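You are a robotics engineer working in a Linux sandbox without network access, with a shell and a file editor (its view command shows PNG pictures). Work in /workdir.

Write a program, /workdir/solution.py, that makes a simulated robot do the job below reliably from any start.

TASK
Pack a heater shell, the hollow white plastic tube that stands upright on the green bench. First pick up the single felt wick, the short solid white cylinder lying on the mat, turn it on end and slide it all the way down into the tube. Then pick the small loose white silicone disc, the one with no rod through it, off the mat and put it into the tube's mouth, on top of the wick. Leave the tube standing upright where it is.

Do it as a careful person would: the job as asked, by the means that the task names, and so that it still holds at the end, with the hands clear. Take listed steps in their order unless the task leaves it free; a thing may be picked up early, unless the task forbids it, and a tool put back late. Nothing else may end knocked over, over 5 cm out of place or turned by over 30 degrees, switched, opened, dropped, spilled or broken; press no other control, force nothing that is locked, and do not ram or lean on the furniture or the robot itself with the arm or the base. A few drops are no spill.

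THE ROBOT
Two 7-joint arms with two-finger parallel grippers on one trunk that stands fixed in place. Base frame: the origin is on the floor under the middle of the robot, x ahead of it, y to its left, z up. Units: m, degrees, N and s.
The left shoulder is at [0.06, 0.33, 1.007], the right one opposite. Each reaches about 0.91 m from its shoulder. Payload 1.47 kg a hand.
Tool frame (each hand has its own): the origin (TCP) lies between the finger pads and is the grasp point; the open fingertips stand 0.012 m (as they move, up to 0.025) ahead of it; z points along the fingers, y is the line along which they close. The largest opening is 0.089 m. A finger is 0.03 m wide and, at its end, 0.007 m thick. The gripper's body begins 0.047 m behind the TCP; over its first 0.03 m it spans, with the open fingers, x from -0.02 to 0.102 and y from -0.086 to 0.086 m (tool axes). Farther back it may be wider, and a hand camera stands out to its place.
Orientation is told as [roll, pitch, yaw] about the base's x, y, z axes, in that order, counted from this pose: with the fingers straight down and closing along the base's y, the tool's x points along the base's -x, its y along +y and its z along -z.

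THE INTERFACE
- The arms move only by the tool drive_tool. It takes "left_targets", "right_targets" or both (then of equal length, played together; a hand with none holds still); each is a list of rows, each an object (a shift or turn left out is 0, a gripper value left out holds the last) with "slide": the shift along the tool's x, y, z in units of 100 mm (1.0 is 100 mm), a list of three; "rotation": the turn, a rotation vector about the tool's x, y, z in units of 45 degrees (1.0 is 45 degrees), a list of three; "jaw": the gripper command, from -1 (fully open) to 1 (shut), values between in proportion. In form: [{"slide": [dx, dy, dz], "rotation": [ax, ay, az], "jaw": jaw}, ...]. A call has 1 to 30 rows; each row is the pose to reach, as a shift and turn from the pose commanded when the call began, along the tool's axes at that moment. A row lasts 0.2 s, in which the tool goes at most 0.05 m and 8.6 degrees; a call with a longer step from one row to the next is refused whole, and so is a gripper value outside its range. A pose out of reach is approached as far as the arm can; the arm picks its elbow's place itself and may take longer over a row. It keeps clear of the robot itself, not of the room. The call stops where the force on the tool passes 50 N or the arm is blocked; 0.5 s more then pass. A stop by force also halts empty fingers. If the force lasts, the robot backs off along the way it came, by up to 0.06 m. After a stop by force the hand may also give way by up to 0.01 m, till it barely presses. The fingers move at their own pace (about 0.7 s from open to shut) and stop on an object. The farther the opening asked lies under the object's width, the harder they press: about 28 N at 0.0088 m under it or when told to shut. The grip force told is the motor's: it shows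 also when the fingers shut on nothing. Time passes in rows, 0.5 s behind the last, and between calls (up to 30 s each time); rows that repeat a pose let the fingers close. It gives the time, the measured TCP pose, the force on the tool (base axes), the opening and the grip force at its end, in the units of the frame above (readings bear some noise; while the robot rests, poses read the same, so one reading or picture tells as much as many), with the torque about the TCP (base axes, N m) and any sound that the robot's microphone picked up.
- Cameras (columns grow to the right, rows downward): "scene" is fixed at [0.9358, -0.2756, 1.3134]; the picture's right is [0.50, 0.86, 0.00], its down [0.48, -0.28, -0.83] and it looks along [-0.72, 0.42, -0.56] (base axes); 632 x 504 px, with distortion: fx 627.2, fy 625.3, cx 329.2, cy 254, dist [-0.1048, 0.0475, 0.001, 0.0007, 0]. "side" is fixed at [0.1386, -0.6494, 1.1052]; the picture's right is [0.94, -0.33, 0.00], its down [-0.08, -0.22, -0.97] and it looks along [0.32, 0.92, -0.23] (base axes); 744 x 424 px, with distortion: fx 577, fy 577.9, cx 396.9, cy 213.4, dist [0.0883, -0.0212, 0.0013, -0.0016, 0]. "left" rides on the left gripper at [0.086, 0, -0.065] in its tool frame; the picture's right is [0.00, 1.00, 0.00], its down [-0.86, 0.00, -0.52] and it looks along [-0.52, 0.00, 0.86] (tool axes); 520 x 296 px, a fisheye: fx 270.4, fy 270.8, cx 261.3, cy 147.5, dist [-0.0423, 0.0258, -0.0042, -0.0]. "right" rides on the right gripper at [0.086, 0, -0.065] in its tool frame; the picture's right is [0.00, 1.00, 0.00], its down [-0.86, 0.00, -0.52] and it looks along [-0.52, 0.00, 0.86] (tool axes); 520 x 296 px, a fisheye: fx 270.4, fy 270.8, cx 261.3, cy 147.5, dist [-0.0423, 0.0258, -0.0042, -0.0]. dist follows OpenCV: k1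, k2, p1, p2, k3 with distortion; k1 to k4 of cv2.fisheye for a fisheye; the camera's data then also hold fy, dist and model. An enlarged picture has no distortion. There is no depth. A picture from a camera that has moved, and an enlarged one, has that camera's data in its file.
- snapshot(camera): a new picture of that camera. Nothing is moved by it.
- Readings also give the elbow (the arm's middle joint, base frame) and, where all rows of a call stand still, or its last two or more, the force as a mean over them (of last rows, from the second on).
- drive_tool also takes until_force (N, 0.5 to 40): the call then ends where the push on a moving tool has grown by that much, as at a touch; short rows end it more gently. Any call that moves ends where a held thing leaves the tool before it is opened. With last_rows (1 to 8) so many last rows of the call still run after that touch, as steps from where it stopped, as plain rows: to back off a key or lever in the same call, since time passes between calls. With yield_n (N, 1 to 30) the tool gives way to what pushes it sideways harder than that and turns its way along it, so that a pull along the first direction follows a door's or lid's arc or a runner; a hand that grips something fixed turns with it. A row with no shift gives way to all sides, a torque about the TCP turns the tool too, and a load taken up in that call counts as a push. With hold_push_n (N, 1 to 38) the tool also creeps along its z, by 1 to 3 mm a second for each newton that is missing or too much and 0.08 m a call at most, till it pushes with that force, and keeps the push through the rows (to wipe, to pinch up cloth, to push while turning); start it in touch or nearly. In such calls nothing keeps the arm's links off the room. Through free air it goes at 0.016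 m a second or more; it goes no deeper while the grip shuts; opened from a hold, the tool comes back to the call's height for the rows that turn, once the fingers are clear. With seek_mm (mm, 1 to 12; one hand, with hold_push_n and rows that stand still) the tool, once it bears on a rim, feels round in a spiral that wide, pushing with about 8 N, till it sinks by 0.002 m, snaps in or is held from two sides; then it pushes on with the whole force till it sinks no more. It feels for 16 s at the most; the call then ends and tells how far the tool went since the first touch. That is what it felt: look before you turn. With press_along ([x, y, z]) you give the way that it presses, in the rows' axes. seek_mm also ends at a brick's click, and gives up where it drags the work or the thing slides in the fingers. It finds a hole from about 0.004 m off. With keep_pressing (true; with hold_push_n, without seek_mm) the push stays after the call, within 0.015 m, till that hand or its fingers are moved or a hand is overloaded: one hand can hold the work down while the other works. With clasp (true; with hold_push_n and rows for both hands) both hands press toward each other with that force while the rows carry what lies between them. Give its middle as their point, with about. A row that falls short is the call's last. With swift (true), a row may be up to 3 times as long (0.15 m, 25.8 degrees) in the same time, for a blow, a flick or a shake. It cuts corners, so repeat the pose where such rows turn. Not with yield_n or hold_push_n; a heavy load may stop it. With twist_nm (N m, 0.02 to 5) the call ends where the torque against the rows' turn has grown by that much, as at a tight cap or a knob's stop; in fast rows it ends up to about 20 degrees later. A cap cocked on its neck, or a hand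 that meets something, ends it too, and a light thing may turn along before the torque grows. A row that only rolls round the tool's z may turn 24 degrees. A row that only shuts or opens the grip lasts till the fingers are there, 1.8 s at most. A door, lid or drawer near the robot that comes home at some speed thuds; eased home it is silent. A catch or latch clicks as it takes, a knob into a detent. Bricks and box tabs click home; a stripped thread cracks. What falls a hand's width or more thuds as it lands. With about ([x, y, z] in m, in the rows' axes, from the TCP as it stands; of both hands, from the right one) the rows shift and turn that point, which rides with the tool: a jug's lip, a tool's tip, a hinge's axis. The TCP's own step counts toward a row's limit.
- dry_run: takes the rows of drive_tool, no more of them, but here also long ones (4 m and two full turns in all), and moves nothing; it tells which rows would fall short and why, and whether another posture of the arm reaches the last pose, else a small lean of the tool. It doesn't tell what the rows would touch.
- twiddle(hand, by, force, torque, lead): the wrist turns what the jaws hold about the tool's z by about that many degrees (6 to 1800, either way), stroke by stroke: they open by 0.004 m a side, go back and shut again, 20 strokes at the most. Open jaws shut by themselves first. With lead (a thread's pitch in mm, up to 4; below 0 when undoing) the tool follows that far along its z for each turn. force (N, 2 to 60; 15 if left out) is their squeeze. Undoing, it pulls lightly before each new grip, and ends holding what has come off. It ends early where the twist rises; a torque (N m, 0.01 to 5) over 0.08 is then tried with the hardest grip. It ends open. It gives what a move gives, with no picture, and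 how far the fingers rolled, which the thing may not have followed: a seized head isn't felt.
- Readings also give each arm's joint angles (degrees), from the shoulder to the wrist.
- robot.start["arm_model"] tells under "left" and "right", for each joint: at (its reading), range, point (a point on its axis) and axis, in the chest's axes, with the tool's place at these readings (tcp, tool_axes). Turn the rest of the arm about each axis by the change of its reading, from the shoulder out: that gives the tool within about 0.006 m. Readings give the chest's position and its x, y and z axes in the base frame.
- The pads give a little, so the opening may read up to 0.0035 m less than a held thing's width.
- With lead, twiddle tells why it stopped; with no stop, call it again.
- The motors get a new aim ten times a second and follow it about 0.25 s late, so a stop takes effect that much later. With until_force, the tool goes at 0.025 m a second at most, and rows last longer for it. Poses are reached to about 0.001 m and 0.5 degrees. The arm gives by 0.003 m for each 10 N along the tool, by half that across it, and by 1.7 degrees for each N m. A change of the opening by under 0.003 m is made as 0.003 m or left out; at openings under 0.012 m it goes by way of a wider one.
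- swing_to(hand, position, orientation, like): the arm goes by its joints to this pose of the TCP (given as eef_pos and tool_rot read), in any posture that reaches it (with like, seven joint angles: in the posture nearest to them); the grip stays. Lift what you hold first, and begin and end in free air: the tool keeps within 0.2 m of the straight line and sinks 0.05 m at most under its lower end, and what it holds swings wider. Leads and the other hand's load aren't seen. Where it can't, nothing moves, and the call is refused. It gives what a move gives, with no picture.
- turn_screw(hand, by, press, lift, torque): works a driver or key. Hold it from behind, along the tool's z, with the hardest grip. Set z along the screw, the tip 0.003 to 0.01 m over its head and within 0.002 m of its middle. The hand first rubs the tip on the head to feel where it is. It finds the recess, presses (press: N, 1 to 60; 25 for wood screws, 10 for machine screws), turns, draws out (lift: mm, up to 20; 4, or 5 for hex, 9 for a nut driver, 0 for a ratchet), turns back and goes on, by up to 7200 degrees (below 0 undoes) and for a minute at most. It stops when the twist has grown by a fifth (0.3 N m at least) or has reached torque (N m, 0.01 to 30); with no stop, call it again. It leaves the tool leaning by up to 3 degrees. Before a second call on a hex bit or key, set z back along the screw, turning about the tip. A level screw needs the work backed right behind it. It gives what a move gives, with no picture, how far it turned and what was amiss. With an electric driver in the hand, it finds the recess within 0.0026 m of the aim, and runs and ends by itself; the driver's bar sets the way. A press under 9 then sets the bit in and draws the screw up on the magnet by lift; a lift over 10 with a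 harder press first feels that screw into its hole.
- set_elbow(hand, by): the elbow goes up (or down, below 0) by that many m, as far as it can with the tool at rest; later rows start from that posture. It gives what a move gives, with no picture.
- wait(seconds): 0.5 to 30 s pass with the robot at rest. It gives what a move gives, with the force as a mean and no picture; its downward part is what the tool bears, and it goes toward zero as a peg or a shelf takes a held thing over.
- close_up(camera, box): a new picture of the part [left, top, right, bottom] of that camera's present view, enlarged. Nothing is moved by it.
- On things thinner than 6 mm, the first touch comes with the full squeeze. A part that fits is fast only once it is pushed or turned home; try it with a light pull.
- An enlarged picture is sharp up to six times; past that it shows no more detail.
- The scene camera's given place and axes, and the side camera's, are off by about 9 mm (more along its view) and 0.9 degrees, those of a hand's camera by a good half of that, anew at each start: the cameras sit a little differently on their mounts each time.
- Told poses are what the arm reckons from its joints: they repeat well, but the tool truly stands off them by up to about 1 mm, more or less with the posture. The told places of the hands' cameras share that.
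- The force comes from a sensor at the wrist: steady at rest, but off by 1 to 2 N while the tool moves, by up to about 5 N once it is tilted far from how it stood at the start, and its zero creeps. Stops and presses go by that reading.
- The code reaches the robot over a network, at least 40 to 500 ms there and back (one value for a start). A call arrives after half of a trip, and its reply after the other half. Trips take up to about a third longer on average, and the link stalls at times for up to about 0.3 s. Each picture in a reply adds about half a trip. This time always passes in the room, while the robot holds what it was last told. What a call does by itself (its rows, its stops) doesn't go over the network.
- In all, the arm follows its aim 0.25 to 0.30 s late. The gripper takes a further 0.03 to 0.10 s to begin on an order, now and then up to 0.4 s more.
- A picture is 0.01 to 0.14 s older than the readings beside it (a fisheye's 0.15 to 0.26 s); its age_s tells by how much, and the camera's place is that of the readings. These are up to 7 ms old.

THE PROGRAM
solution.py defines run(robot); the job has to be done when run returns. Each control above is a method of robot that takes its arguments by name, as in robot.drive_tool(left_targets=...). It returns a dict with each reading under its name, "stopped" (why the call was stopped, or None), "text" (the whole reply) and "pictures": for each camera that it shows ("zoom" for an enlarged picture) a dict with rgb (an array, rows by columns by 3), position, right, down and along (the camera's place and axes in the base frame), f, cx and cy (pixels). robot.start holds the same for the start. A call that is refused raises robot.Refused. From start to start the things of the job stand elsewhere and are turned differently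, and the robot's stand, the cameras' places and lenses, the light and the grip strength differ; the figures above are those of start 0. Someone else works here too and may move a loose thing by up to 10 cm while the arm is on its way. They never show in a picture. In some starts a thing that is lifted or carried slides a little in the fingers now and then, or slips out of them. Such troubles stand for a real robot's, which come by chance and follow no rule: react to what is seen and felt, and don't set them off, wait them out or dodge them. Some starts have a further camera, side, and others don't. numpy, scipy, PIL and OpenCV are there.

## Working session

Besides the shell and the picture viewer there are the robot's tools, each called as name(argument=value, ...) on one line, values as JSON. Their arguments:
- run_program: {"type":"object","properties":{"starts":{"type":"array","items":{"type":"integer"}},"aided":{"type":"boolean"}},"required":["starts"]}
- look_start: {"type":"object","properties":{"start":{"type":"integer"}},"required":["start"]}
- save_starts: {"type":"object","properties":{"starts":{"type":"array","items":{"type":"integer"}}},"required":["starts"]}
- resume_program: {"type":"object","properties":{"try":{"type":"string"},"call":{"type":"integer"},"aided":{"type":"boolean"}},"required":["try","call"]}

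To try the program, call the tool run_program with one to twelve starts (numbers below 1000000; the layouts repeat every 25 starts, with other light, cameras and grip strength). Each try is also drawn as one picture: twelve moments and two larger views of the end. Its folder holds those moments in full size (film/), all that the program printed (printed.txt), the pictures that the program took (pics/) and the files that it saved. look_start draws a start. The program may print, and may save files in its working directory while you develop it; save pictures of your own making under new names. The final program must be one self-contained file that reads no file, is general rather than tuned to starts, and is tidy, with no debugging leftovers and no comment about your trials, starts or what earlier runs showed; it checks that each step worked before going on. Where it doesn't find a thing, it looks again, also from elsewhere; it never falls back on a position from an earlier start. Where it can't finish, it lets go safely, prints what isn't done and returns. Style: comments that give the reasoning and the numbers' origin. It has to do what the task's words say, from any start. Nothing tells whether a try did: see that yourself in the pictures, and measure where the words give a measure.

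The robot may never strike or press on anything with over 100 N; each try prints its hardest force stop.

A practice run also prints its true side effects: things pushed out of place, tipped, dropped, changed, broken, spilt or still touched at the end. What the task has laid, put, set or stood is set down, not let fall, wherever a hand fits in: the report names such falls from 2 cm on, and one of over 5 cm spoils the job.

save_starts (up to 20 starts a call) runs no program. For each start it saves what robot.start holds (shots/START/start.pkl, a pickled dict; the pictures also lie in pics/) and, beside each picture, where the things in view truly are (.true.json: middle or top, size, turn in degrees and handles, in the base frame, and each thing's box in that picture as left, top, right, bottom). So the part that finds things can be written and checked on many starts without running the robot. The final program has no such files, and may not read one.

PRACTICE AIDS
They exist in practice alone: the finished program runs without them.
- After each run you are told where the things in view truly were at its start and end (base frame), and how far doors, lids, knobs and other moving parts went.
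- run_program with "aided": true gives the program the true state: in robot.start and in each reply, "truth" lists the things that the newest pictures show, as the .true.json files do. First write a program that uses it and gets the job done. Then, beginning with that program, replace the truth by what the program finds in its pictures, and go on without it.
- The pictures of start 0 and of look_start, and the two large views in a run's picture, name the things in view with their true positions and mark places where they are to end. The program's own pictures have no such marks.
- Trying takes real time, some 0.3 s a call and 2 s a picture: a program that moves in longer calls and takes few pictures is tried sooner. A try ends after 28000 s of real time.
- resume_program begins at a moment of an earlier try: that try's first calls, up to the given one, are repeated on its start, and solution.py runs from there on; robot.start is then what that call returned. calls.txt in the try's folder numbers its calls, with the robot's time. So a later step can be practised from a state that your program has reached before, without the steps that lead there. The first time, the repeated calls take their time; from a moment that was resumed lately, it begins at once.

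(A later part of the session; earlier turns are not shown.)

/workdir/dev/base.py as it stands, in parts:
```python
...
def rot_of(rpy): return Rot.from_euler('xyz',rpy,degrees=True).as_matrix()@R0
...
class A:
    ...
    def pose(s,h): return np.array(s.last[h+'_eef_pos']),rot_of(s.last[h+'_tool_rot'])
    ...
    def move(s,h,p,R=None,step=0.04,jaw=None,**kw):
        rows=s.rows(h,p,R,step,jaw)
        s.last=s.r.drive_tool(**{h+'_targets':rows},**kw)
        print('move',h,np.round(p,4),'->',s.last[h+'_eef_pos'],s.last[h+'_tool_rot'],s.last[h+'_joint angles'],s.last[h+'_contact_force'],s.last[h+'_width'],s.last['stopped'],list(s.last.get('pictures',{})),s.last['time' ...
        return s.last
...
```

```bash
cd /workdir; d=$(ls -d runs/* | tail -1); cat $d/printed.txt | cut -c1-260; cd $d; python3 -c "
import cv2,numpy as np
a=[cv2.imread(f'my_{t}.png') for t in ['w1z','d1z','sz']]
a=[cv2.resize(i,(int(i.shape[1]*520/i.shape[0]),520)) for i in a]
cv2.imwrite('/tmp/v.png',np.hstack(a))"
```

```text
move right [ 0.35 -0.35  1.1 ] -> [0.3507, -0.3492, 1.0996] [-0.1, 0.0, 0.1] [42.6, -43.6, -28.8, 125.9, -19.6, 93.8, -160.5] [0.2, 0.0, -0.2] 0.0889 None [] 3.0
move left [0.58  0.085 0.86 ] -> [0.5799, 0.0848, 0.8609] [0.0, 0.1, 0.0] [156.6, -45.3, -117.0, 97.1, -43.8, 66.1, -128.0] [0.1, -0.2, -0.1] 0.0889 None [] 5.5
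wait [0.58, 0.0857, 0.8594] [0.0, 0.0, 0.0] 7.0 [0.0, 0.2, -0.2]
wait [0.5801, 0.0857, 0.8595] [0.0, 0.0, 0.0] 8.4 [0.1, 0.1, -0.3]
wait [0.5801, 0.0856, 0.8595] [0.0, 0.0, 0.0] 9.8 [0.0, 0.2, -0.3]
wait [0.5801, 0.0856, 0.8595] [0.0, 0.0, 0.0] 11.3 [0.0, 0.2, -0.2]
rel [0.3, 0, 0] 1 0 [0.5801, 0.0856, 0.8594] [0.0, 0.0, 0.0] 12.6 [0.0, 0.3, -0.1]
rel [0.3, 0, 0] 1 0 [0.5801, 0.0857, 0.8595] [0.0, 0.0, 0.0] 13.9 [0.0, 0.3, -0.3]
rel [0.3, 0, 0] 1 0 [0.5807, 0.0849, 0.8595] [0.0, 0.0, 0.0] 15.1 [0.0, 0.2, -0.2]
rel [0.3, 0, 0] 1 0 [0.5807, 0.0849, 0.8597] [0.0, 0.0, 0.0] 16.3 [-0.1, 0.2, -0.2]
rel [0.3, 0, 0] 1 0 [0.5807, 0.0849, 0.8597] [0.0, 0.0, 0.0] 17.6 [-0.1, 0.2, -0.3]
rel [-0.3, 0, 0] 1 0 [0.5807, 0.0849, 0.8597] [0.0, 0.0, 0.0] 18.7 [0.0, 0.2, -0.2]
rel [-0.3, 0, 0] 1 0 [0.5807, 0.0849, 0.8596] [0.0, 0.0, 0.0] 19.9 [-0.1, 0.3, -0.2]
rel [-0.3, 0, 0] 1 0 [0.5807, 0.085, 0.8597] [0.0, 0.0, 0.0] 21.1 [0.0, 0.2, -0.1]
rel [-0.3, 0, 0] 1 0 [0.5802, 0.0853, 0.8596] [0.0, -0.1, 0.1] 22.3 [0.1, 0.1, -0.1]
rel [-0.3, 0, 0] 1 0 [0.5801, 0.0852, 0.8594] [0.0, 0.0, 0.0] 23.4 [0.1, 0.1, -0.1]
rel [0, 0.3, 0] 1 4 [0.5801, 0.0853, 0.8595] [0.0, 0.0, 0.0] 25.4 [0.1, 0.1, -0.1]
rel [0, 0.3, 0] 1 4 [0.5801, 0.0852, 0.8595] [0.0, 0.0, 0.0] 27.3 [0.2, 0.1, -0.1]
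rel [0, 0.3, 0] 1 4 [0.5801, 0.0852, 0.8595] [0.0, 0.0, 0.0] 29.4 [0.1, 0.0, -0.1]
rel [0, 0.3, 0] 1 4 [0.5796, 0.0867, 0.8597] [0.0, 0.0, 0.0] 31.4 [-0.2, 0.1, -0.3]
rel [0, -0.3, 0] 1 4 [0.5798, 0.0863, 0.8598] [0.0, 0.0, 0.0] 33.4 [-0.2, 0.0, -0.1]
rel [0, -0.3, 0] 1 4 [0.5798, 0.0863, 0.8598] [0.0, 0.0, 0.0] 35.4 [-0.1, 0.1, -0.1]
rel [0, -0.3, 0] 1 4 [0.5792, 0.0856, 0.8597] [0.0, 0.0, 0.0] 37.4 [-0.3, 0.2, 0.2]
rel [0, -0.3, 0] 1 4 [0.5802, 0.0849, 0.8596] [0.0, 0.0, 0.0] 39.6 [-0.2, 0.2, 0.2]
rel [0, 0, -2] 1 0 [0.5801, 0.0849, 0.8576] [0.0, 0.0, 0.0] 40.8 [0.0, 0.0, 0.1]
rel [0, 0, -2] 1 0 [0.5802, 0.0849, 0.8556] [0.0, 0.0, 0.0] 42.0 [0.0, 0.0, 0.0]
rel [0, 0, -2] 1 0 [0.5802, 0.085, 0.8537] [0.0, 0.0, 0.0] 43.2 [-0.1, 0.0, 0.0]
rel [0, 0, -2] 1 0 [0.5793, 0.0855, 0.8513] [0.0, 0.0, 0.0] 44.4 [0.2, 0.0, 0.1]
rel [0, 0, -2] 1 0 [0.5794, 0.0854, 0.8495] [0.0, 0.0, 0.0] 45.6 [0.2, 0.0, 0.1]
rel [0, 0, -2] 1 0 [0.5794, 0.0855, 0.8474] [0.0, 0.0, 0.1] 46.8 [-0.1, -0.1, 0.2]
rel [0, 0, -4] 8 3 [0.5804, 0.0851, 0.8432] [0.0, 0.0, 0.0] 50.0 [-0.3, 0.0, 0.0]
rel [0, 0, -4] 8 3 [0.5804, 0.0854, 0.8402] [0.0, 0.0, 0.0] 53.3 [-0.1, -0.1, 0.0]
rel [0, 0, -4] 8 3 [0.58, 0.0852, 0.8357] [0.0, 0.0, 0.0] 56.4 [-0.1, 0.1, -0.1]
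rel [0, 0, 0] 1 3 [0.5801, 0.0852, 0.8357] [0.0, 0.0, 0.0] 58.2 [-0.1, 0.2, 0.0]
rel [0, 0, 0] 1 3 [0.5801, 0.0852, 0.8357] [0.0, 0.0, 0.0] 60.0 [-0.1, 0.1, 0.0]
rel [0, 0, 0] 1 3 [0.5801, 0.0852, 0.8357] [0.0, 0.0, 0.0] 61.8 [0.0, 0.1, 0.0]
move left [0.474 0.05  0.848] -> [0.4732, 0.0501, 0.8477] [0.0, -0.1, 0.0] [150.9, -36.0, -109.8, 117.4, -41.5, 56.6, -117.1] [0.0, 0.2, -0.3] 0.0889 None [] 63.5
move left [0.474 0.05  0.808] -> [0.4746, 0.0496, 0.8082] [0.0, 0.0, 0.0] [154.7, -39.9, -115.0, 117.9, -46.5, 53.2, -114.3] [-0.2, 0.2, 0.0] 0.0889 None [] 65.0
w1z [np.float64(213.67306498082246), np.float64(123.09752843745613), np.float64(313.67306498082246), np.float64(223.09752843745613)] {'position': array([0.3883, 0.0489, 0.8734]), 'right': array([-0.0011,  1.    , -0.0021]), 'down': array([0.8552, 0.0021, 0.518
move left [ 0.454 -0.065  0.805] -> [0.4538, -0.065, 0.805] [0.1, 0.0, 0.1] [174.6, -49.0, -118.3, 103.4, -50.1, 60.1, -103.8] [0.0, 0.0, 0.1] 0.0889 None [] 67.9
d1z [np.float64(222.8671175072297), np.float64(134.7429019299219), np.float64(302.8671175072297), np.float64(214.7429019299219)] {'position': array([ 0.3672, -0.0657,  0.8702]), 'right': array([-0.001 ,  1.    , -0.0021]), 'down': array([0.8552, 0.0021, 0.5183
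move left [ 0.5  -0.02  0.79] -> [0.5005, -0.0195, 0.7905] [-0.3, 0.0, -0.2] [168.9, -51.2, -119.4, 102.6, -52.0, 59.1, -110.1] [-0.3, -0.1, 0.0] 0.0 None [] 71.3
jaw 1.0 0.0 22.9 [0.5004, -0.0195, 0.7905] [-0.3, -0.1, 0.0]
move left [ 0.5   -0.02   0.755] -> [0.5001, -0.0205, 0.7745] [-0.3, 0.0, -0.2] [169.7, -52.8, -120.6, 102.5, -53.6, 57.9, -109.2] [-0.2, 0.5, 0.6] 0.0 stopped in row 10 (left hand): the force on the tool changed by as much as was asked; the commanded pose now
touch 1.0 0.0 [0.5001, -0.0206, 0.7745] [-0.1, 0.1, 0.1]
move left [ 0.5  -0.02  0.79] -> [0.4998, -0.0195, 0.7902] [0.4, 0.2, 0.3] [169.2, -51.6, -119.2, 102.0, -52.2, 60.2, -109.4] [0.0, -0.1, 0.0] 0.0179 None [] 79.0
jaw 0.6 0.0179 0.1 [0.4998, -0.0194, 0.7902] [0.1, -0.2, 0.1]
move left [ 0.5   -0.02   0.755] -> [0.5001, -0.0201, 0.7757] [0.3, 0.1, 0.3] [169.8, -53.0, -120.3, 102.1, -53.9, 58.9, -108.6] [0.1, 0.1, 0.3] 0.0179 stopped in row 10 (left hand): the force on the tool changed by as much as was asked; the commanded pose now
touch 0.6 0.0179 [0.5001, -0.0201, 0.7758] [-0.1, 0.1, 0.0]
sz [np.float64(437.73398359163997), np.float64(273.8922665514085), np.float64(557.73398359164), np.float64(363.8922665514085)] {'position': array([ 0.1386, -0.6494,  1.1052]), 'right': array([ 0.9446, -0.3282,  0.    ]), 'down': array([-0.076 , -0.2189, -0.972
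move left [ 0.5  -0.02  0.79] -> [0.4992, -0.0196, 0.7895] [-0.4, -0.1, -0.2] [168.3, -51.9, -118.6, 102.9, -53.1, 59.3, -109.5] [-0.1, -0.1, -0.1] 0.0269 None [] 87.5
jaw 0.4 0.0269 0.0 [0.4994, -0.0196, 0.7893] [-0.1, -0.2, -0.1]
move left [ 0.5   -0.02   0.755] -> [0.5007, -0.0196, 0.7754] [-0.1, -0.1, -0.2] [169.2, -53.3, -119.9, 102.5, -54.5, 58.5, -108.8] [0.2, -0.2, 0.5] 0.0269 stopped in row 10 (left hand): the force on the tool changed by as much as was asked; the commanded pose
touch 0.4 0.0269 [0.5007, -0.0197, 0.7754] [0.1, -0.2, 0.3]
move left [ 0.5  -0.02  0.79] -> [0.4997, -0.0207, 0.79] [0.1, 0.3, -0.2] [168.7, -52.4, -118.3, 101.9, -53.1, 60.5, -109.5] [0.1, 0.0, -0.1] 0.0441 None [] 95.0
jaw 0.0 0.0441 0.1 [0.4997, -0.0207, 0.7899] [-0.1, -0.1, -0.1]
move left [ 0.5   -0.02   0.755] -> [0.4998, -0.0203, 0.7739] [0.0, 0.2, 0.3] [169.3, -53.8, -119.7, 102.1, -54.7, 59.2, -108.3] [0.0, 0.2, 0.3] 0.0441 stopped in row 10 (left hand): the force on the tool changed by as much as was asked; the commanded pose now
touch 0.0 0.0441 [0.4998, -0.0204, 0.7739] [0.1, 0.0, 0.1]
move left [ 0.5  -0.02  0.79] -> [0.4999, -0.0195, 0.7901] [0.5, -0.1, -0.2] [168.6, -52.5, -118.1, 102.0, -53.8, 60.9, -109.1] [0.1, -0.1, 0.1] 0.0667 None [] 101.8
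jaw -0.5 0.0667 0.0 [0.4996, -0.0199, 0.7901] [-0.1, -0.2, 0.2]
move left [ 0.5   -0.02   0.755] -> [0.5003, -0.0195, 0.7697] [-0.1, -0.1, -0.2] [169.0, -54.5, -119.6, 102.5, -55.9, 58.7, -108.2] [-0.2, 0.1, 0.7] 0.0667 stopped in row 12 (left hand): the force on the tool changed by as much as was asked; the commanded pose
touch -0.5 0.0667 [0.5003, -0.0195, 0.7697] [-0.3, 0.1, 0.5]
move left [ 0.5  -0.02  0.79] -> [0.4997, -0.02, 0.79] [0.0, 0.2, 0.2] [168.0, -53.0, -117.5, 102.1, -54.0, 60.9, -108.6] [-0.2, -0.1, -0.1] 0.0889 None [] 109.7
jaw -1 0.0889 0.1 [0.4998, -0.02, 0.7899] [-0.2, 0.0, 0.0]
move left [ 0.5   -0.02   0.755] -> [0.5, -0.0198, 0.7623] [0.0, 0.1, 0.2] [169.2, -55.7, -119.7, 102.1, -56.8, 58.8, -107.4] [0.3, -0.2, 0.4] 0.0889 stopped in row 16 (left hand): the force on the tool changed by as much as was asked; the commanded pose now l
touch -1 0.0889 [0.4999, -0.0199, 0.7623] [0.2, -0.2, 0.3]
move left [ 0.5  -0.02  0.89] -> [0.4992, -0.0199, 0.8904] [-0.1, 0.0, -0.3] [163.8, -45.9, -108.3, 98.8, -46.2, 70.6, -112.9] [0.0, 0.1, 0.0] 0.0889 None [] 118.4
```

View /tmp/v.png

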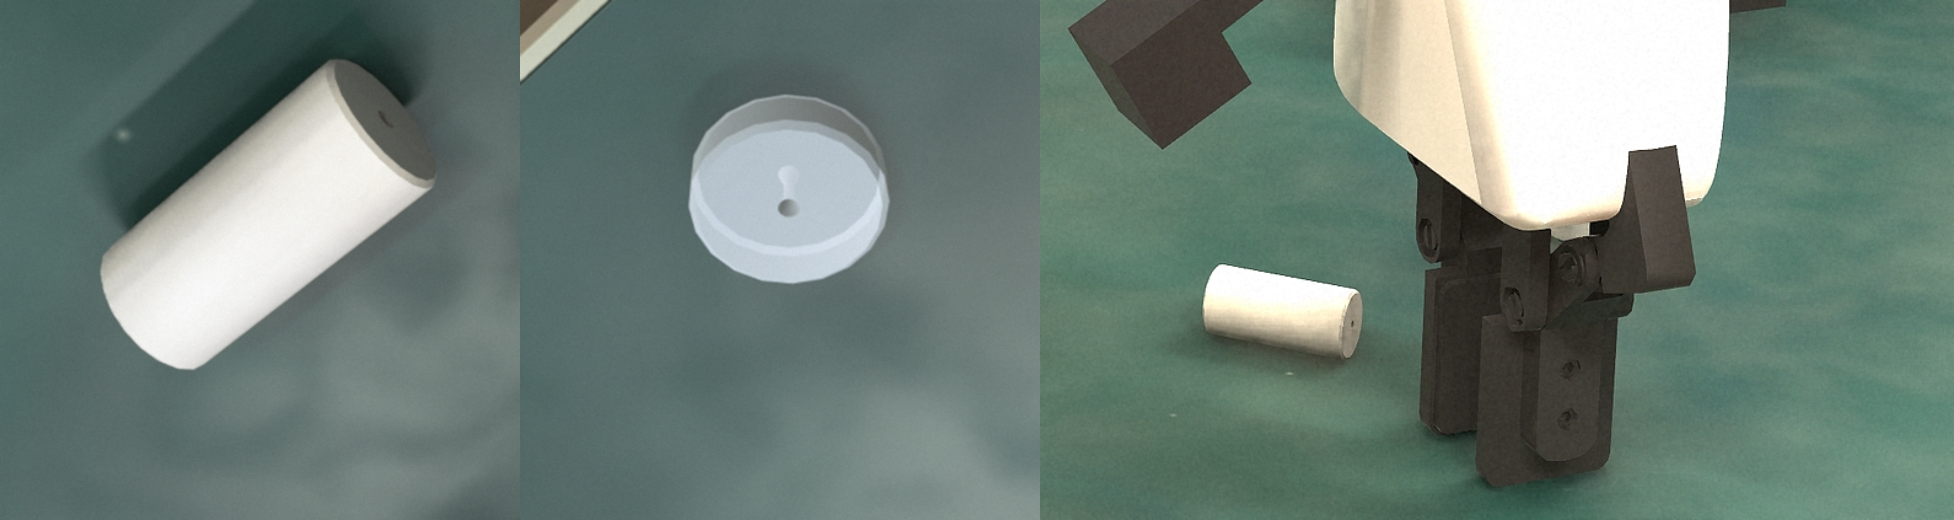

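```bash
cd /workdir; cat > dev/e3.py <<'E'
def run(robot):
    a=A(robot)
    T=np.array([0.58,0.085,0.86])
    h='left'
    a.move('right',[0.35,-0.35,1.1])
    R=rot_of([0,0,0])
    p0,Rc=a.pose(h)
    a.move(h,T,R)
    rng=np.random.default_rng(0)
    cmd=[T.copy()]
    out=[]
    def go(path,**kw):
        rows=[{'slide':(R.T@(np.array(p)-cmd[0])*10).tolist()} for p in path]
        a.last=robot.drive_tool(left_targets=rows,**kw); cmd[0]=np.array(path[-1])
        return err()
    def err(): return np.round((np.array(a.last[h+'_eef_pos'])-cmd[0])*1000,1)
    def wait():
        a.last=robot.wait(seconds=0.5); return err()
    def line(p,q,n): return [p+(q-p)*k/n for k in range(1,n+1)]
    for name,off,n in [('z10 1',[0,0,10],1),('z10 5',[0,0,10],5),('z3 1',[0,0,3],1),('z3 10',[0,0,3],10),('diag 1',[6,6,6],1),('diag 8',[6,6,6],8),('x10',[10,0,0],1),('y10',[0,10,0],1)]:
        for k in range(5):
            e0=go([T+np.array(off)/1000]); e1=go(line(cmd[0],T,n)); e2=wait()
            print(name,e0,e1,e2,a.last[h+'_tool_rot'],a.last[h+'_joint angles'])
    for k in range(8):
        go([T+rng.normal(size=3)*0.005])
        d=np.array([1,1,1])*0.003
        e1=go([T+d*(-0.7)**i for i in range(10)]+[T]); e2=wait()
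        print('dither',e1,e2)
    for k in range(3):
        go([T+[0,0,0.02]])
        print('slow',[go([cmd[0]-[0,0,0.001]]).tolist() for i in range(20)])
E
cat dev/base.py dev/e3.py > solution.py
```

```text
(no output)
```

run_program(starts=[0], aided=true)

```text
start 0: the program ran to its end; ended at 308 s after 209 calls; force stops 0; side effects: none; picture: runs/005_start0/film.png
truly, at the start (base frame, m): fibre wick middle [0.474, 0.05, 0.758], turned 45.0 degrees; first shell bore top [0.58, 0.085, 0.752], turned -45.0 degrees; silicone disc middle [0.454, -0.065, 0.753], turned -70.0 degrees; plastic shell middle [0.58, 0.085, 0.775], turned -45.0 degrees; sleeve tub lid middle [0.672, 0.247, 0.798], turned -44.0 degrees; sleeve tub middle [0.672, 0.247, 0.775], turned -44.0 degrees; plastic shell middle [0.704, 0.486, 0.869], turned 45.0 degrees
truly, at the end (base frame, m): fibre wick middle [0.474, 0.05, 0.758], turned 45.0 degrees; first shell bore top [0.58, 0.085, 0.752], turned -45.0 degrees; silicone disc middle [0.454, -0.065, 0.753], turned -70.0 degrees; plastic shell middle [0.58, 0.085, 0.775], turned -45.0 degrees; sleeve tub lid middle [0.672, 0.247, 0.798], turned -44.0 degrees; sleeve tub middle [0.672, 0.247, 0.775], turned -44.0 degrees; finished heater unit middle [0.87, -0.026, 0.757], turned 45.0 degrees; finished heater unit middle [0.897, 0.005, 0.757], turned 49.0 degrees; finished heater unit middle [0.927, 0.037, 0.757], turned 42.0 degrees; finished heater unit middle [0.952, 0.066, 0.757], turned 44.0 degrees; middle third small parts cabinet drawer middle [0.872, 0.38, 0.887], slid to 0.0 (shut 0.0, open 0.125); finished heater unit middle [0.98, 0.096, 0.757], turned 50.0 degrees; bottom third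 small parts cabinet drawer middle [0.872, 0.38, 0.79], slid to 0.0 (shut 0.0, open 0.125); plastic shell middle [0.704, 0.486, 0.869], turned 45.0 degrees; middle right small parts cabinet drawer middle [0.941, 0.311, 0.887], slid to 0.0 (shut 0.0, open 0.125); middle second small parts cabinet drawer middle [0.804, 0.448, 0.887], slid to 0.0 (shut 0.0, open 0.125)
truly, parts that move: middle third small parts cabinet drawer slides from 0 (shut) to 125 (open) mm: 0 at the start, 0 to 0 on the way, 0 at the end; bottom third small parts cabinet drawer slides from 0 (shut) to 125 (open) mm: 0 at the start, 0 to 0 on the way, 0 at the end; middle right small parts cabinet drawer slides from 0 (shut) to 125 (open) mm: 0 at the start, 0 to 0 on the way, 0 at the end; middle second small parts cabinet drawer slides from 0 (shut) to 125 (open) mm: 0 at the start, 0 to 0 on the way, 0 at the end
.0, 0.0] [156.8, -44.7, -117.8, 97.6, -43.2, 65.2, -128.2]
x10 [-0.5  0.3 -0.8] [-0.5 -0.1 -0.5] [-0.1  0.2 -0.3] [0.0, 0.0, 0.0] [156.7, -44.9, -117.5, 97.5, -43.5, 65.4, -128.0]
x10 [-0.6  0.  -0.4] [ 0.   0.1 -0.7] [-0.6  0.7 -0.4] [0.0, 0.0, 0.0] [156.4, -45.1, -117.1, 97.6, -43.8, 65.5, -127.9]
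x10 [ 0.1  0.6 -0.5] [-0.2  0.5 -0.7] [-0.3  0.3 -0.7] [0.0, 0.0, 0.0] [156.3, -45.4, -116.9, 97.5, -44.1, 65.7, -127.7]
y10 [-0.6 -0.4 -0.8] [ 0.   0.7 -0.7] [-0.2  0.3 -0.6] [0.0, 0.0, 0.1] [156.8, -44.8, -117.6, 97.5, -43.4, 65.3, -128.1]
y10 [-0.5 -0.1 -0.8] [-0.2  0.1 -0.4] [-0.4 -0.1 -0.3] [0.0, 0.0, 0.1] [156.6, -45.0, -117.3, 97.5, -43.7, 65.5, -127.9]
y10 [-0.2 -0.4 -0.4] [-0.3  0.7 -0.2] [-0.6  0.2  0. ] [0.0, 0.0, 0.0] [156.4, -45.2, -117.0, 97.5, -43.9, 65.6, -127.8]
y10 [-0.3 -0.3 -0.2] [ 0.2  0.9 -0.4] [-0.2  0.6 -0.2] [0.0, 0.0, 0.1] [156.2, -45.4, -116.7, 97.5, -44.2, 65.8, -127.7]
y10 [-0.8  0.4 -0.3] [-0.4  0.5 -0.1] [-0.6  0.1  0. ] [0.0, 0.0, 0.0] [156.7, -44.8, -117.5, 97.6, -43.4, 65.3, -128.1]
dither [ 0.   0.1 -0.1] [ 0.   0.1 -0.1]
dither [ 0.   0.2 -0.3] [ 0.   0.2 -0.3]
dither [ 0.   0.  -0.1] [ 0.   0.  -0.1]
dither [-0.3  0.4 -0.2] [-0.3  0.4 -0.2]
dither [ 0.2 -0.3 -0.1] [ 0.2 -0.2 -0.1]
dither [ 0.1  0.1 -0.5] [ 0.1  0.1 -0.5]
dither [-0.4  0.2 -0.6] [-0.4  0.2 -0.6]
dither [-0.2  0.2 -0.5] [-0.2  0.2 -0.5]
slow [[-0.3, 0.0, -0.6], [-0.3, 0.1, -0.2], [-0.3, 0.1, -0.3], [-0.4, -0.1, -0.3], [-0.3, 0.2, -0.2], [-0.6, 0.2, -0.6], [-0.5, 0.1, -0.3], [-0.7, 0.1, -0.4], [-0.5, 0.1, -0.2], [-0.4, 0.1, -0.3], [-0.4, 0.1, -0.3], [-0.6, 0.0, -0.5], [-0.7, 0.1, -0.4], [-0.5, 0.1, -0.5], [-0.6, -0.1, -0.3], [-0.4, 0.2, -0.3], [-0.4, 0.2, -0.4], [-0.6, 0.2, -0.4], [-0.7, 0.2, -0.3], [-0.5, 0.1, -0.3]]
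slow [[-0.1, 0.3, -0.7], [-0.2, 0.4, -0.6], [-0.2, 0.3, 0.4], [-0.1, 0.6, -0.5], [-0.1, 0.4, -0.5], [-0.3, 0.4, -0.8], [0.1, 0.2, -0.6], [0.0, 0.2, 0.3], [-0.1, 0.5, -0.5], [-0.1, 0.3, -0.5], [-0.1, 0.4, -0.3], [0.0, 0.6, -0.4], [0.1, 0.5, -0.4], [-0.2, 0.3, -0.3], [-0.3, 0.3, 0.6], [-0.2, 0.3, 0.6], [-0.2, 0.5, 0.2], [-0.3, 0.4, 0.2], [-0.3, 0.5, 0.3], [-0.2, 0.2, 0.3]]
slow [[-0.2, 0.3, -0.4], [-0.5, 0.4, -0.1], [-0.5, 0.5, -0.2], [-0.5, 0.3, -0.2], [-0.4, 0.4, -0.1], [-0.5, 0.5, -0.2], [-0.7, 0.5, -0.4], [-0.7, 0.5, -0.2], [-0.4, 0.4, -0.4], [-0.5, 0.4, -0.3], [-0.7, 0.5, -0.5], [0.0, 0.0, -0.6], [-0.6, 0.4, -0.4], [-0.4, 0.3, -0.3], [-0.6, 0.3, -0.5], [0.2, -0.2, -0.6], [0.2, -0.1, -0.4], [0.2, -0.1, -0.3], [0.2, 0.0, -0.5], [0.3, 0.0, -0.5]]
```

```bash
cd /workdir; d=$(ls -d runs/* | tail -1); cat $d/printed.txt | cut -c1-460 | head -50
```

```text
move right [ 0.35 -0.35  1.1 ] -> [0.3507, -0.3492, 1.0996] [-0.1, 0.0, 0.1] [42.6, -43.6, -28.8, 125.9, -19.6, 93.8, -160.5] [0.2, 0.0, -0.2] 0.0889 None [] 3.0
move left [0.58  0.085 0.86 ] -> [0.5799, 0.0848, 0.8609] [0.0, 0.1, 0.0] [156.6, -45.3, -117.0, 97.1, -43.8, 66.1, -128.0] [0.1, -0.2, -0.1] 0.0889 None [] 5.5
z10 1 [0.4 0.7 0. ] [-0.3  0.5 -0.5] [-0.2  0.5 -0.3] [0.0, 0.0, 0.0] [156.2, -45.5, -116.7, 97.5, -44.2, 65.8, -127.7]
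z10 1 [-0.2  0.2 -0.5] [-0.5 -0.1  0. ] [-0.4  0.1  0.2] [0.0, 0.0, 0.0] [156.7, -44.8, -117.5, 97.5, -43.5, 65.4, -128.1]
z10 1 [-0.2  0.4 -0.2] [-0.3 -0.3 -0.5] [ 0.   0.  -0.3] [0.0, 0.0, 0.0] [156.6, -45.1, -117.2, 97.4, -43.8, 65.6, -127.9]
z10 1 [ 0.   0.3 -0.5] [-0.2 -0.3 -0.1] [-0.2  0.  -0.5] [0.0, 0.0, 0.0] [156.5, -45.4, -116.9, 97.4, -44.1, 65.7, -127.7]
z10 1 [-0.6  0.3  0.2] [-0.2 -0.5 -0.5] [-0.4  0.  -0.4] [0.0, 0.0, 0.0] [156.7, -44.8, -117.5, 97.5, -43.4, 65.4, -128.0]
z10 5 [-0.3  0.2  0.1] [-0.6  0.1 -0.3] [-0.5  0.2 -0.1] [0.0, 0.0, 0.0] [156.6, -45.0, -117.2, 97.5, -43.7, 65.6, -127.9]
z10 5 [ 0.  -0.1  0.2] [ 0.   0.4 -0.2] [0.  0.3 0.1] [0.0, 0.0, 0.0] [156.4, -45.3, -116.9, 97.4, -44.0, 65.7, -127.8]
z10 5 [ 0.3  0.8 -0.4] [ 0.4  0.2 -0.3] [ 0.3  0.2 -0.1] [0.0, 0.0, 0.0] [157.0, -44.6, -117.9, 97.4, -43.1, 65.2, -128.3]
z10 5 [-0.2  0.2  0.3] [0.1 0.3 0. ] [0.2 0.3 0.2] [0.0, 0.0, 0.0] [156.7, -44.8, -117.6, 97.4, -43.4, 65.4, -128.2]
z10 5 [ 0.   0.6 -0.6] [ 0.   0.1 -0.3] [-0.2  0.2 -0.3] [0.0, 0.0, 0.0] [156.6, -45.1, -117.3, 97.4, -43.7, 65.5, -128.0]
z3 1 [-0.2  0.4  0.3] [-0.3  0.  -0.3] [-0.1  0.1  0. ] [0.0, 0.0, 0.0] [156.5, -45.1, -117.2, 97.5, -43.8, 65.6, -127.9]
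z3 1 [-0.4  0.3  0.1] [-0.5  0.  -0.2] [-0.4  0.1  0. ] [0.0, 0.0, 0.0] [156.5, -45.1, -117.1, 97.5, -43.8, 65.6, -127.9]
z3 1 [-0.5  0.4  0.3] [-0.5 -0.1 -0.3] [-0.3  0.  -0.1] [0.0, 0.0, 0.0] [156.4, -45.2, -117.0, 97.5, -43.9, 65.7, -127.8]
z3 1 [-0.2  0.4  0. ] [-0.5  0.  -0.5] [-0.3  0.1 -0.3] [0.0, 0.0, 0.0] [156.4, -45.3, -116.9, 97.5, -44.0, 65.7, -127.8]
z3 1 [-0.1  0.3 -0.2] [-0.5  0.1 -0.6] [-0.3  0.2 -0.3] [0.0, 0.0, 0.0] [156.4, -45.4, -116.8, 97.4, -44.1, 65.8, -127.7]
z3 10 [-0.4  0.2  0. ] [-0.3  0.1 -0.3] [-0.4  0.1 -0.4] [0.0, 0.0, 0.0] [156.3, -45.4, -116.8, 97.5, -44.2, 65.8, -127.6]
z3 10 [-0.5  0.3 -0.3] [-0.5  0.2  0.4] [-0.5  0.2  0.4] [0.0, 0.0, 0.0] [156.8, -44.6, -117.6, 97.5, -43.2, 65.3, -128.2]
z3 10 [-0.5  0.1 -0.6] [-0.5  0.1 -0.6] [-0.5  0.  -0.5] [0.0, 0.0, 0.0] [156.8, -44.8, -117.6, 97.6, -43.4, 65.3, -128.1]
z3 10 [-0.5  0.1 -0.5] [-0.6  0.2 -0.5] [-0.6  0.2 -0.3] [0.0, 0.0, 0.0] [156.7, -44.8, -117.5, 97.6, -43.5, 65.3, -128.0]
z3 10 [ 0.1 -0.5  0.1] [ 0.1 -0.3 -0.7] [ 0.1 -0.3 -0.6] [0.0, 0.0, 0.0] [156.8, -45.0, -117.5, 97.4, -43.6, 65.4, -128.0]
diag 1 [-0.3  0.2  0.4] [-0.1  0.8  0. ] [-0.2  0.6  0.1] [0.0, 0.0, 0.0] [156.5, -45.0, -117.2, 97.5, -43.7, 65.6, -128.0]
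diag 1 [-0.2  0.1 -0.1] [-0.6  0.1  0.1] [-0.5  0.1  0.2] [0.0, 0.0, 0.0] [156.4, -45.2, -117.0, 97.5, -43.9, 65.7, -127.8]
diag 1 [-0.1  0.2 -0.2] [0.  0.3 0.1] [-0.1  0.2  0.3] [0.0, 0.0, 0.1] [156.3, -45.4, -116.8, 97.4, -44.1, 65.8, -127.7]
diag 1 [-0.6 -0.2  0.2] [ 0.2  0.5 -0.1] [-0.2  0.   0. ] [0.0, 0.0, 0.0] [156.8, -44.7, -117.7, 97.5, -43.2, 65.3, -128.2]
diag 1 [-0.3 -0.1  0.2] [-0.1  0.6 -0.1] [-0.3  0.3  0. ] [0.0, 0.0, 0.0] [156.7, -44.8, -117.5, 97.5, -43.4, 65.4, -128.1]
diag 8 [-0.2  0.5  0.1] [ 0.   0.6 -0.2] [ 0.1  0.7 -0.1] [0.0, 0.0, 0.0] [156.6, -45.1, -117.2, 97.4, -43.7, 65.6, -128.0]
diag 8 [ 0.   0.3 -0.1] [-0.2 -0.2  0.4] [-0.2 -0.2  0.3] [0.0, 0.0, 0.0] [156.5, -45.2, -117.0, 97.4, -43.9, 65.7, -127.8]
diag 8 [-0.2 -0.   0.5] [-0.6  0.  -0.1] [-0.6 -0.1 -0.1] [0.0, 0.0, 0.0] [156.3, -45.4, -116.7, 97.5, -44.2, 65.8, -127.6]
diag 8 [ 0.1 -0.   0.2] [-0.2  0.3  0.3] [-0.2  0.3  0.3] [0.0, 0.0, 0.0] [156.7, -44.8, -117.4, 97.5, -43.4, 65.5, -128.1]
diag 8 [-0.2  0.3 -0.4] [ 0.1  0.1 -0.5] [ 0.1  0.1 -0.3] [0.0, 0.0, 0.0] [156.6, -45.1, -117.3, 97.4, -43.7, 65.6, -127.9]
x10 [-0.6  0.  -0.3] [ 0.   0.3 -0.7] [ 0.   0.1 -0.9] [0.0, 0.0, 0.0] [156.5, -45.3, -117.0, 97.4, -44.1, 65.7, -127.8]
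x10 [-0.6  0.6 -0.7] [-0.4  0.  -0.6] [-0.5 -0.2 -0.7] [0.0, 0.0, 0.0] [156.8, -44.7, -117.8, 97.6, -43.2, 65.2, -128.2]
x10 [-0.5  0.3 -0.8] [-0.5 -0.1 -0.5] [-0.1  0.2 -0.3] [0.0, 0.0, 0.0] [156.7, -44.9, -117.5, 97.5, -43.5, 65.4, -128.0]
x10 [-0.6  0.  -0.4] [ 0.   0.1 -0.7] [-0.6  0.7 -0.4] [0.0, 0.0, 0.0] [156.4, -45.1, -117.1, 97.6, -43.8, 65.5, -127.9]
x10 [ 0.1  0.6 -0.5] [-0.2  0.5 -0.7] [-0.3  0.3 -0.7] [0.0, 0.0, 0.0] [156.3, -45.4, -116.9, 97.5, -44.1, 65.7, -127.7]
y10 [-0.6 -0.4 -0.8] [ 0.   0.7 -0.7] [-0.2  0.3 -0.6] [0.0, 0.0, 0.1] [156.8, -44.8, -117.6, 97.5, -43.4, 65.3, -128.1]
y10 [-0.5 -0.1 -0.8] [-0.2  0.1 -0.4] [-0.4 -0.1 -0.3] [0.0, 0.0, 0.1] [156.6, -45.0, -117.3, 97.5, -43.7, 65.5, -127.9]
y10 [-0.2 -0.4 -0.4] [-0.3  0.7 -0.2] [-0.6  0.2  0. ] [0.0, 0.0, 0.0] [156.4, -45.2, -117.0, 97.5, -43.9, 65.6, -127.8]
y10 [-0.3 -0.3 -0.2] [ 0.2  0.9 -0.4] [-0.2  0.6 -0.2] [0.0, 0.0, 0.1] [156.2, -45.4, -116.7, 97.5, -44.2, 65.8, -127.7]
y10 [-0.8  0.4 -0.3] [-0.4  0.5 -0.1] [-0.6  0.1  0. ] [0.0, 0.0, 0.0] [156.7, -44.8, -117.5, 97.6, -43.4, 65.3, -128.1]
dither [ 0.   0.1 -0.1] [ 0.   0.1 -0.1]
dither [ 0.   0.2 -0.3] [ 0.   0.2 -0.3]
dither [ 0.   0.  -0.1] [ 0.   0.  -0.1]
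dither [-0.3  0.4 -0.2] [-0.3  0.4 -0.2]
dither [ 0.2 -0.3 -0.1] [ 0.2 -0.2 -0.1]
dither [ 0.1  0.1 -0.5] [ 0.1  0.1 -0.5]
dither [-0.4  0.2 -0.6] [-0.4  0.2 -0.6]
dither [-0.2  0.2 -0.5] [-0.2  0.2 -0.5]
```

```bash
cd /workdir; cat > dev/topview.py <<'E'
import pickle,numpy as np,cv2,json
def project(pic,X):
    X=np.asarray(X)-pic['position']
    x,y,z=X@pic['right'],X@pic['down'],X@pic['along']
    k=pic.get('dist')
    if pic.get('model')=='fisheye':
        r=np.hypot(x,y)+1e-12; t=np.arctan2(r,z)
        td=t*(1+k[0]*t**2+k[1]*t**4+k[2]*t**6+k[3]*t**8); a,b=x/r*td,y/r*td
    else:
        a,b=x/z,y/z
        if k is not None:
            r2=a*a+b*b; g=1+k[0]*r2+k[1]*r2**2+k[4]*r2**3
            a,b=a*g+2*k[2]*a*b+k[3]*(r2+2*a*a),b*g+k[2]*(r2+2*b*b)+2*k[3]*a*b
    return np.stack([pic['f']*a+pic['cx'],pic.get('fy',pic['f'])*b+pic['cy']],-1)
if __name__=='__main__':
    ims=[]
    xs=np.arange(1.0,0.25,-0.002); ys=np.arange(0.4,-0.4,-0.002)
    G=np.stack([*np.meshgrid(xs,ys,indexing='ij'),np.full((len(xs),len(ys)),0.753)],-1)
    for s in range(25):
        st=pickle.load(open(f'shots/{s}/start.pkl','rb'))
        p=st['pictures']['right']; uv=project(p,G).astype(np.float32)
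        im=cv2.remap(p['rgb'],uv[...,0],uv[...,1],cv2.INTER_LINEAR)
        for sy,c in((0.33,(255,255,0)),(-0.33,(255,0,255))):
            cv2.circle(im,(int((0.4-sy)/0.002),int((1.0-0.06)/0.002)),int(0.70/0.002),c,1)
        cv2.putText(im,str(s),(5,25),0,0.9,(255,255,255),2)
        ims.append(im)
    cv2.imwrite('/tmp/v.png',np.vstack([np.hstack(ims[r*5:r*5+5]) for r in range(5)])[...,::-1])
E
python3 dev/topview.py
```

```text
(no output)
```

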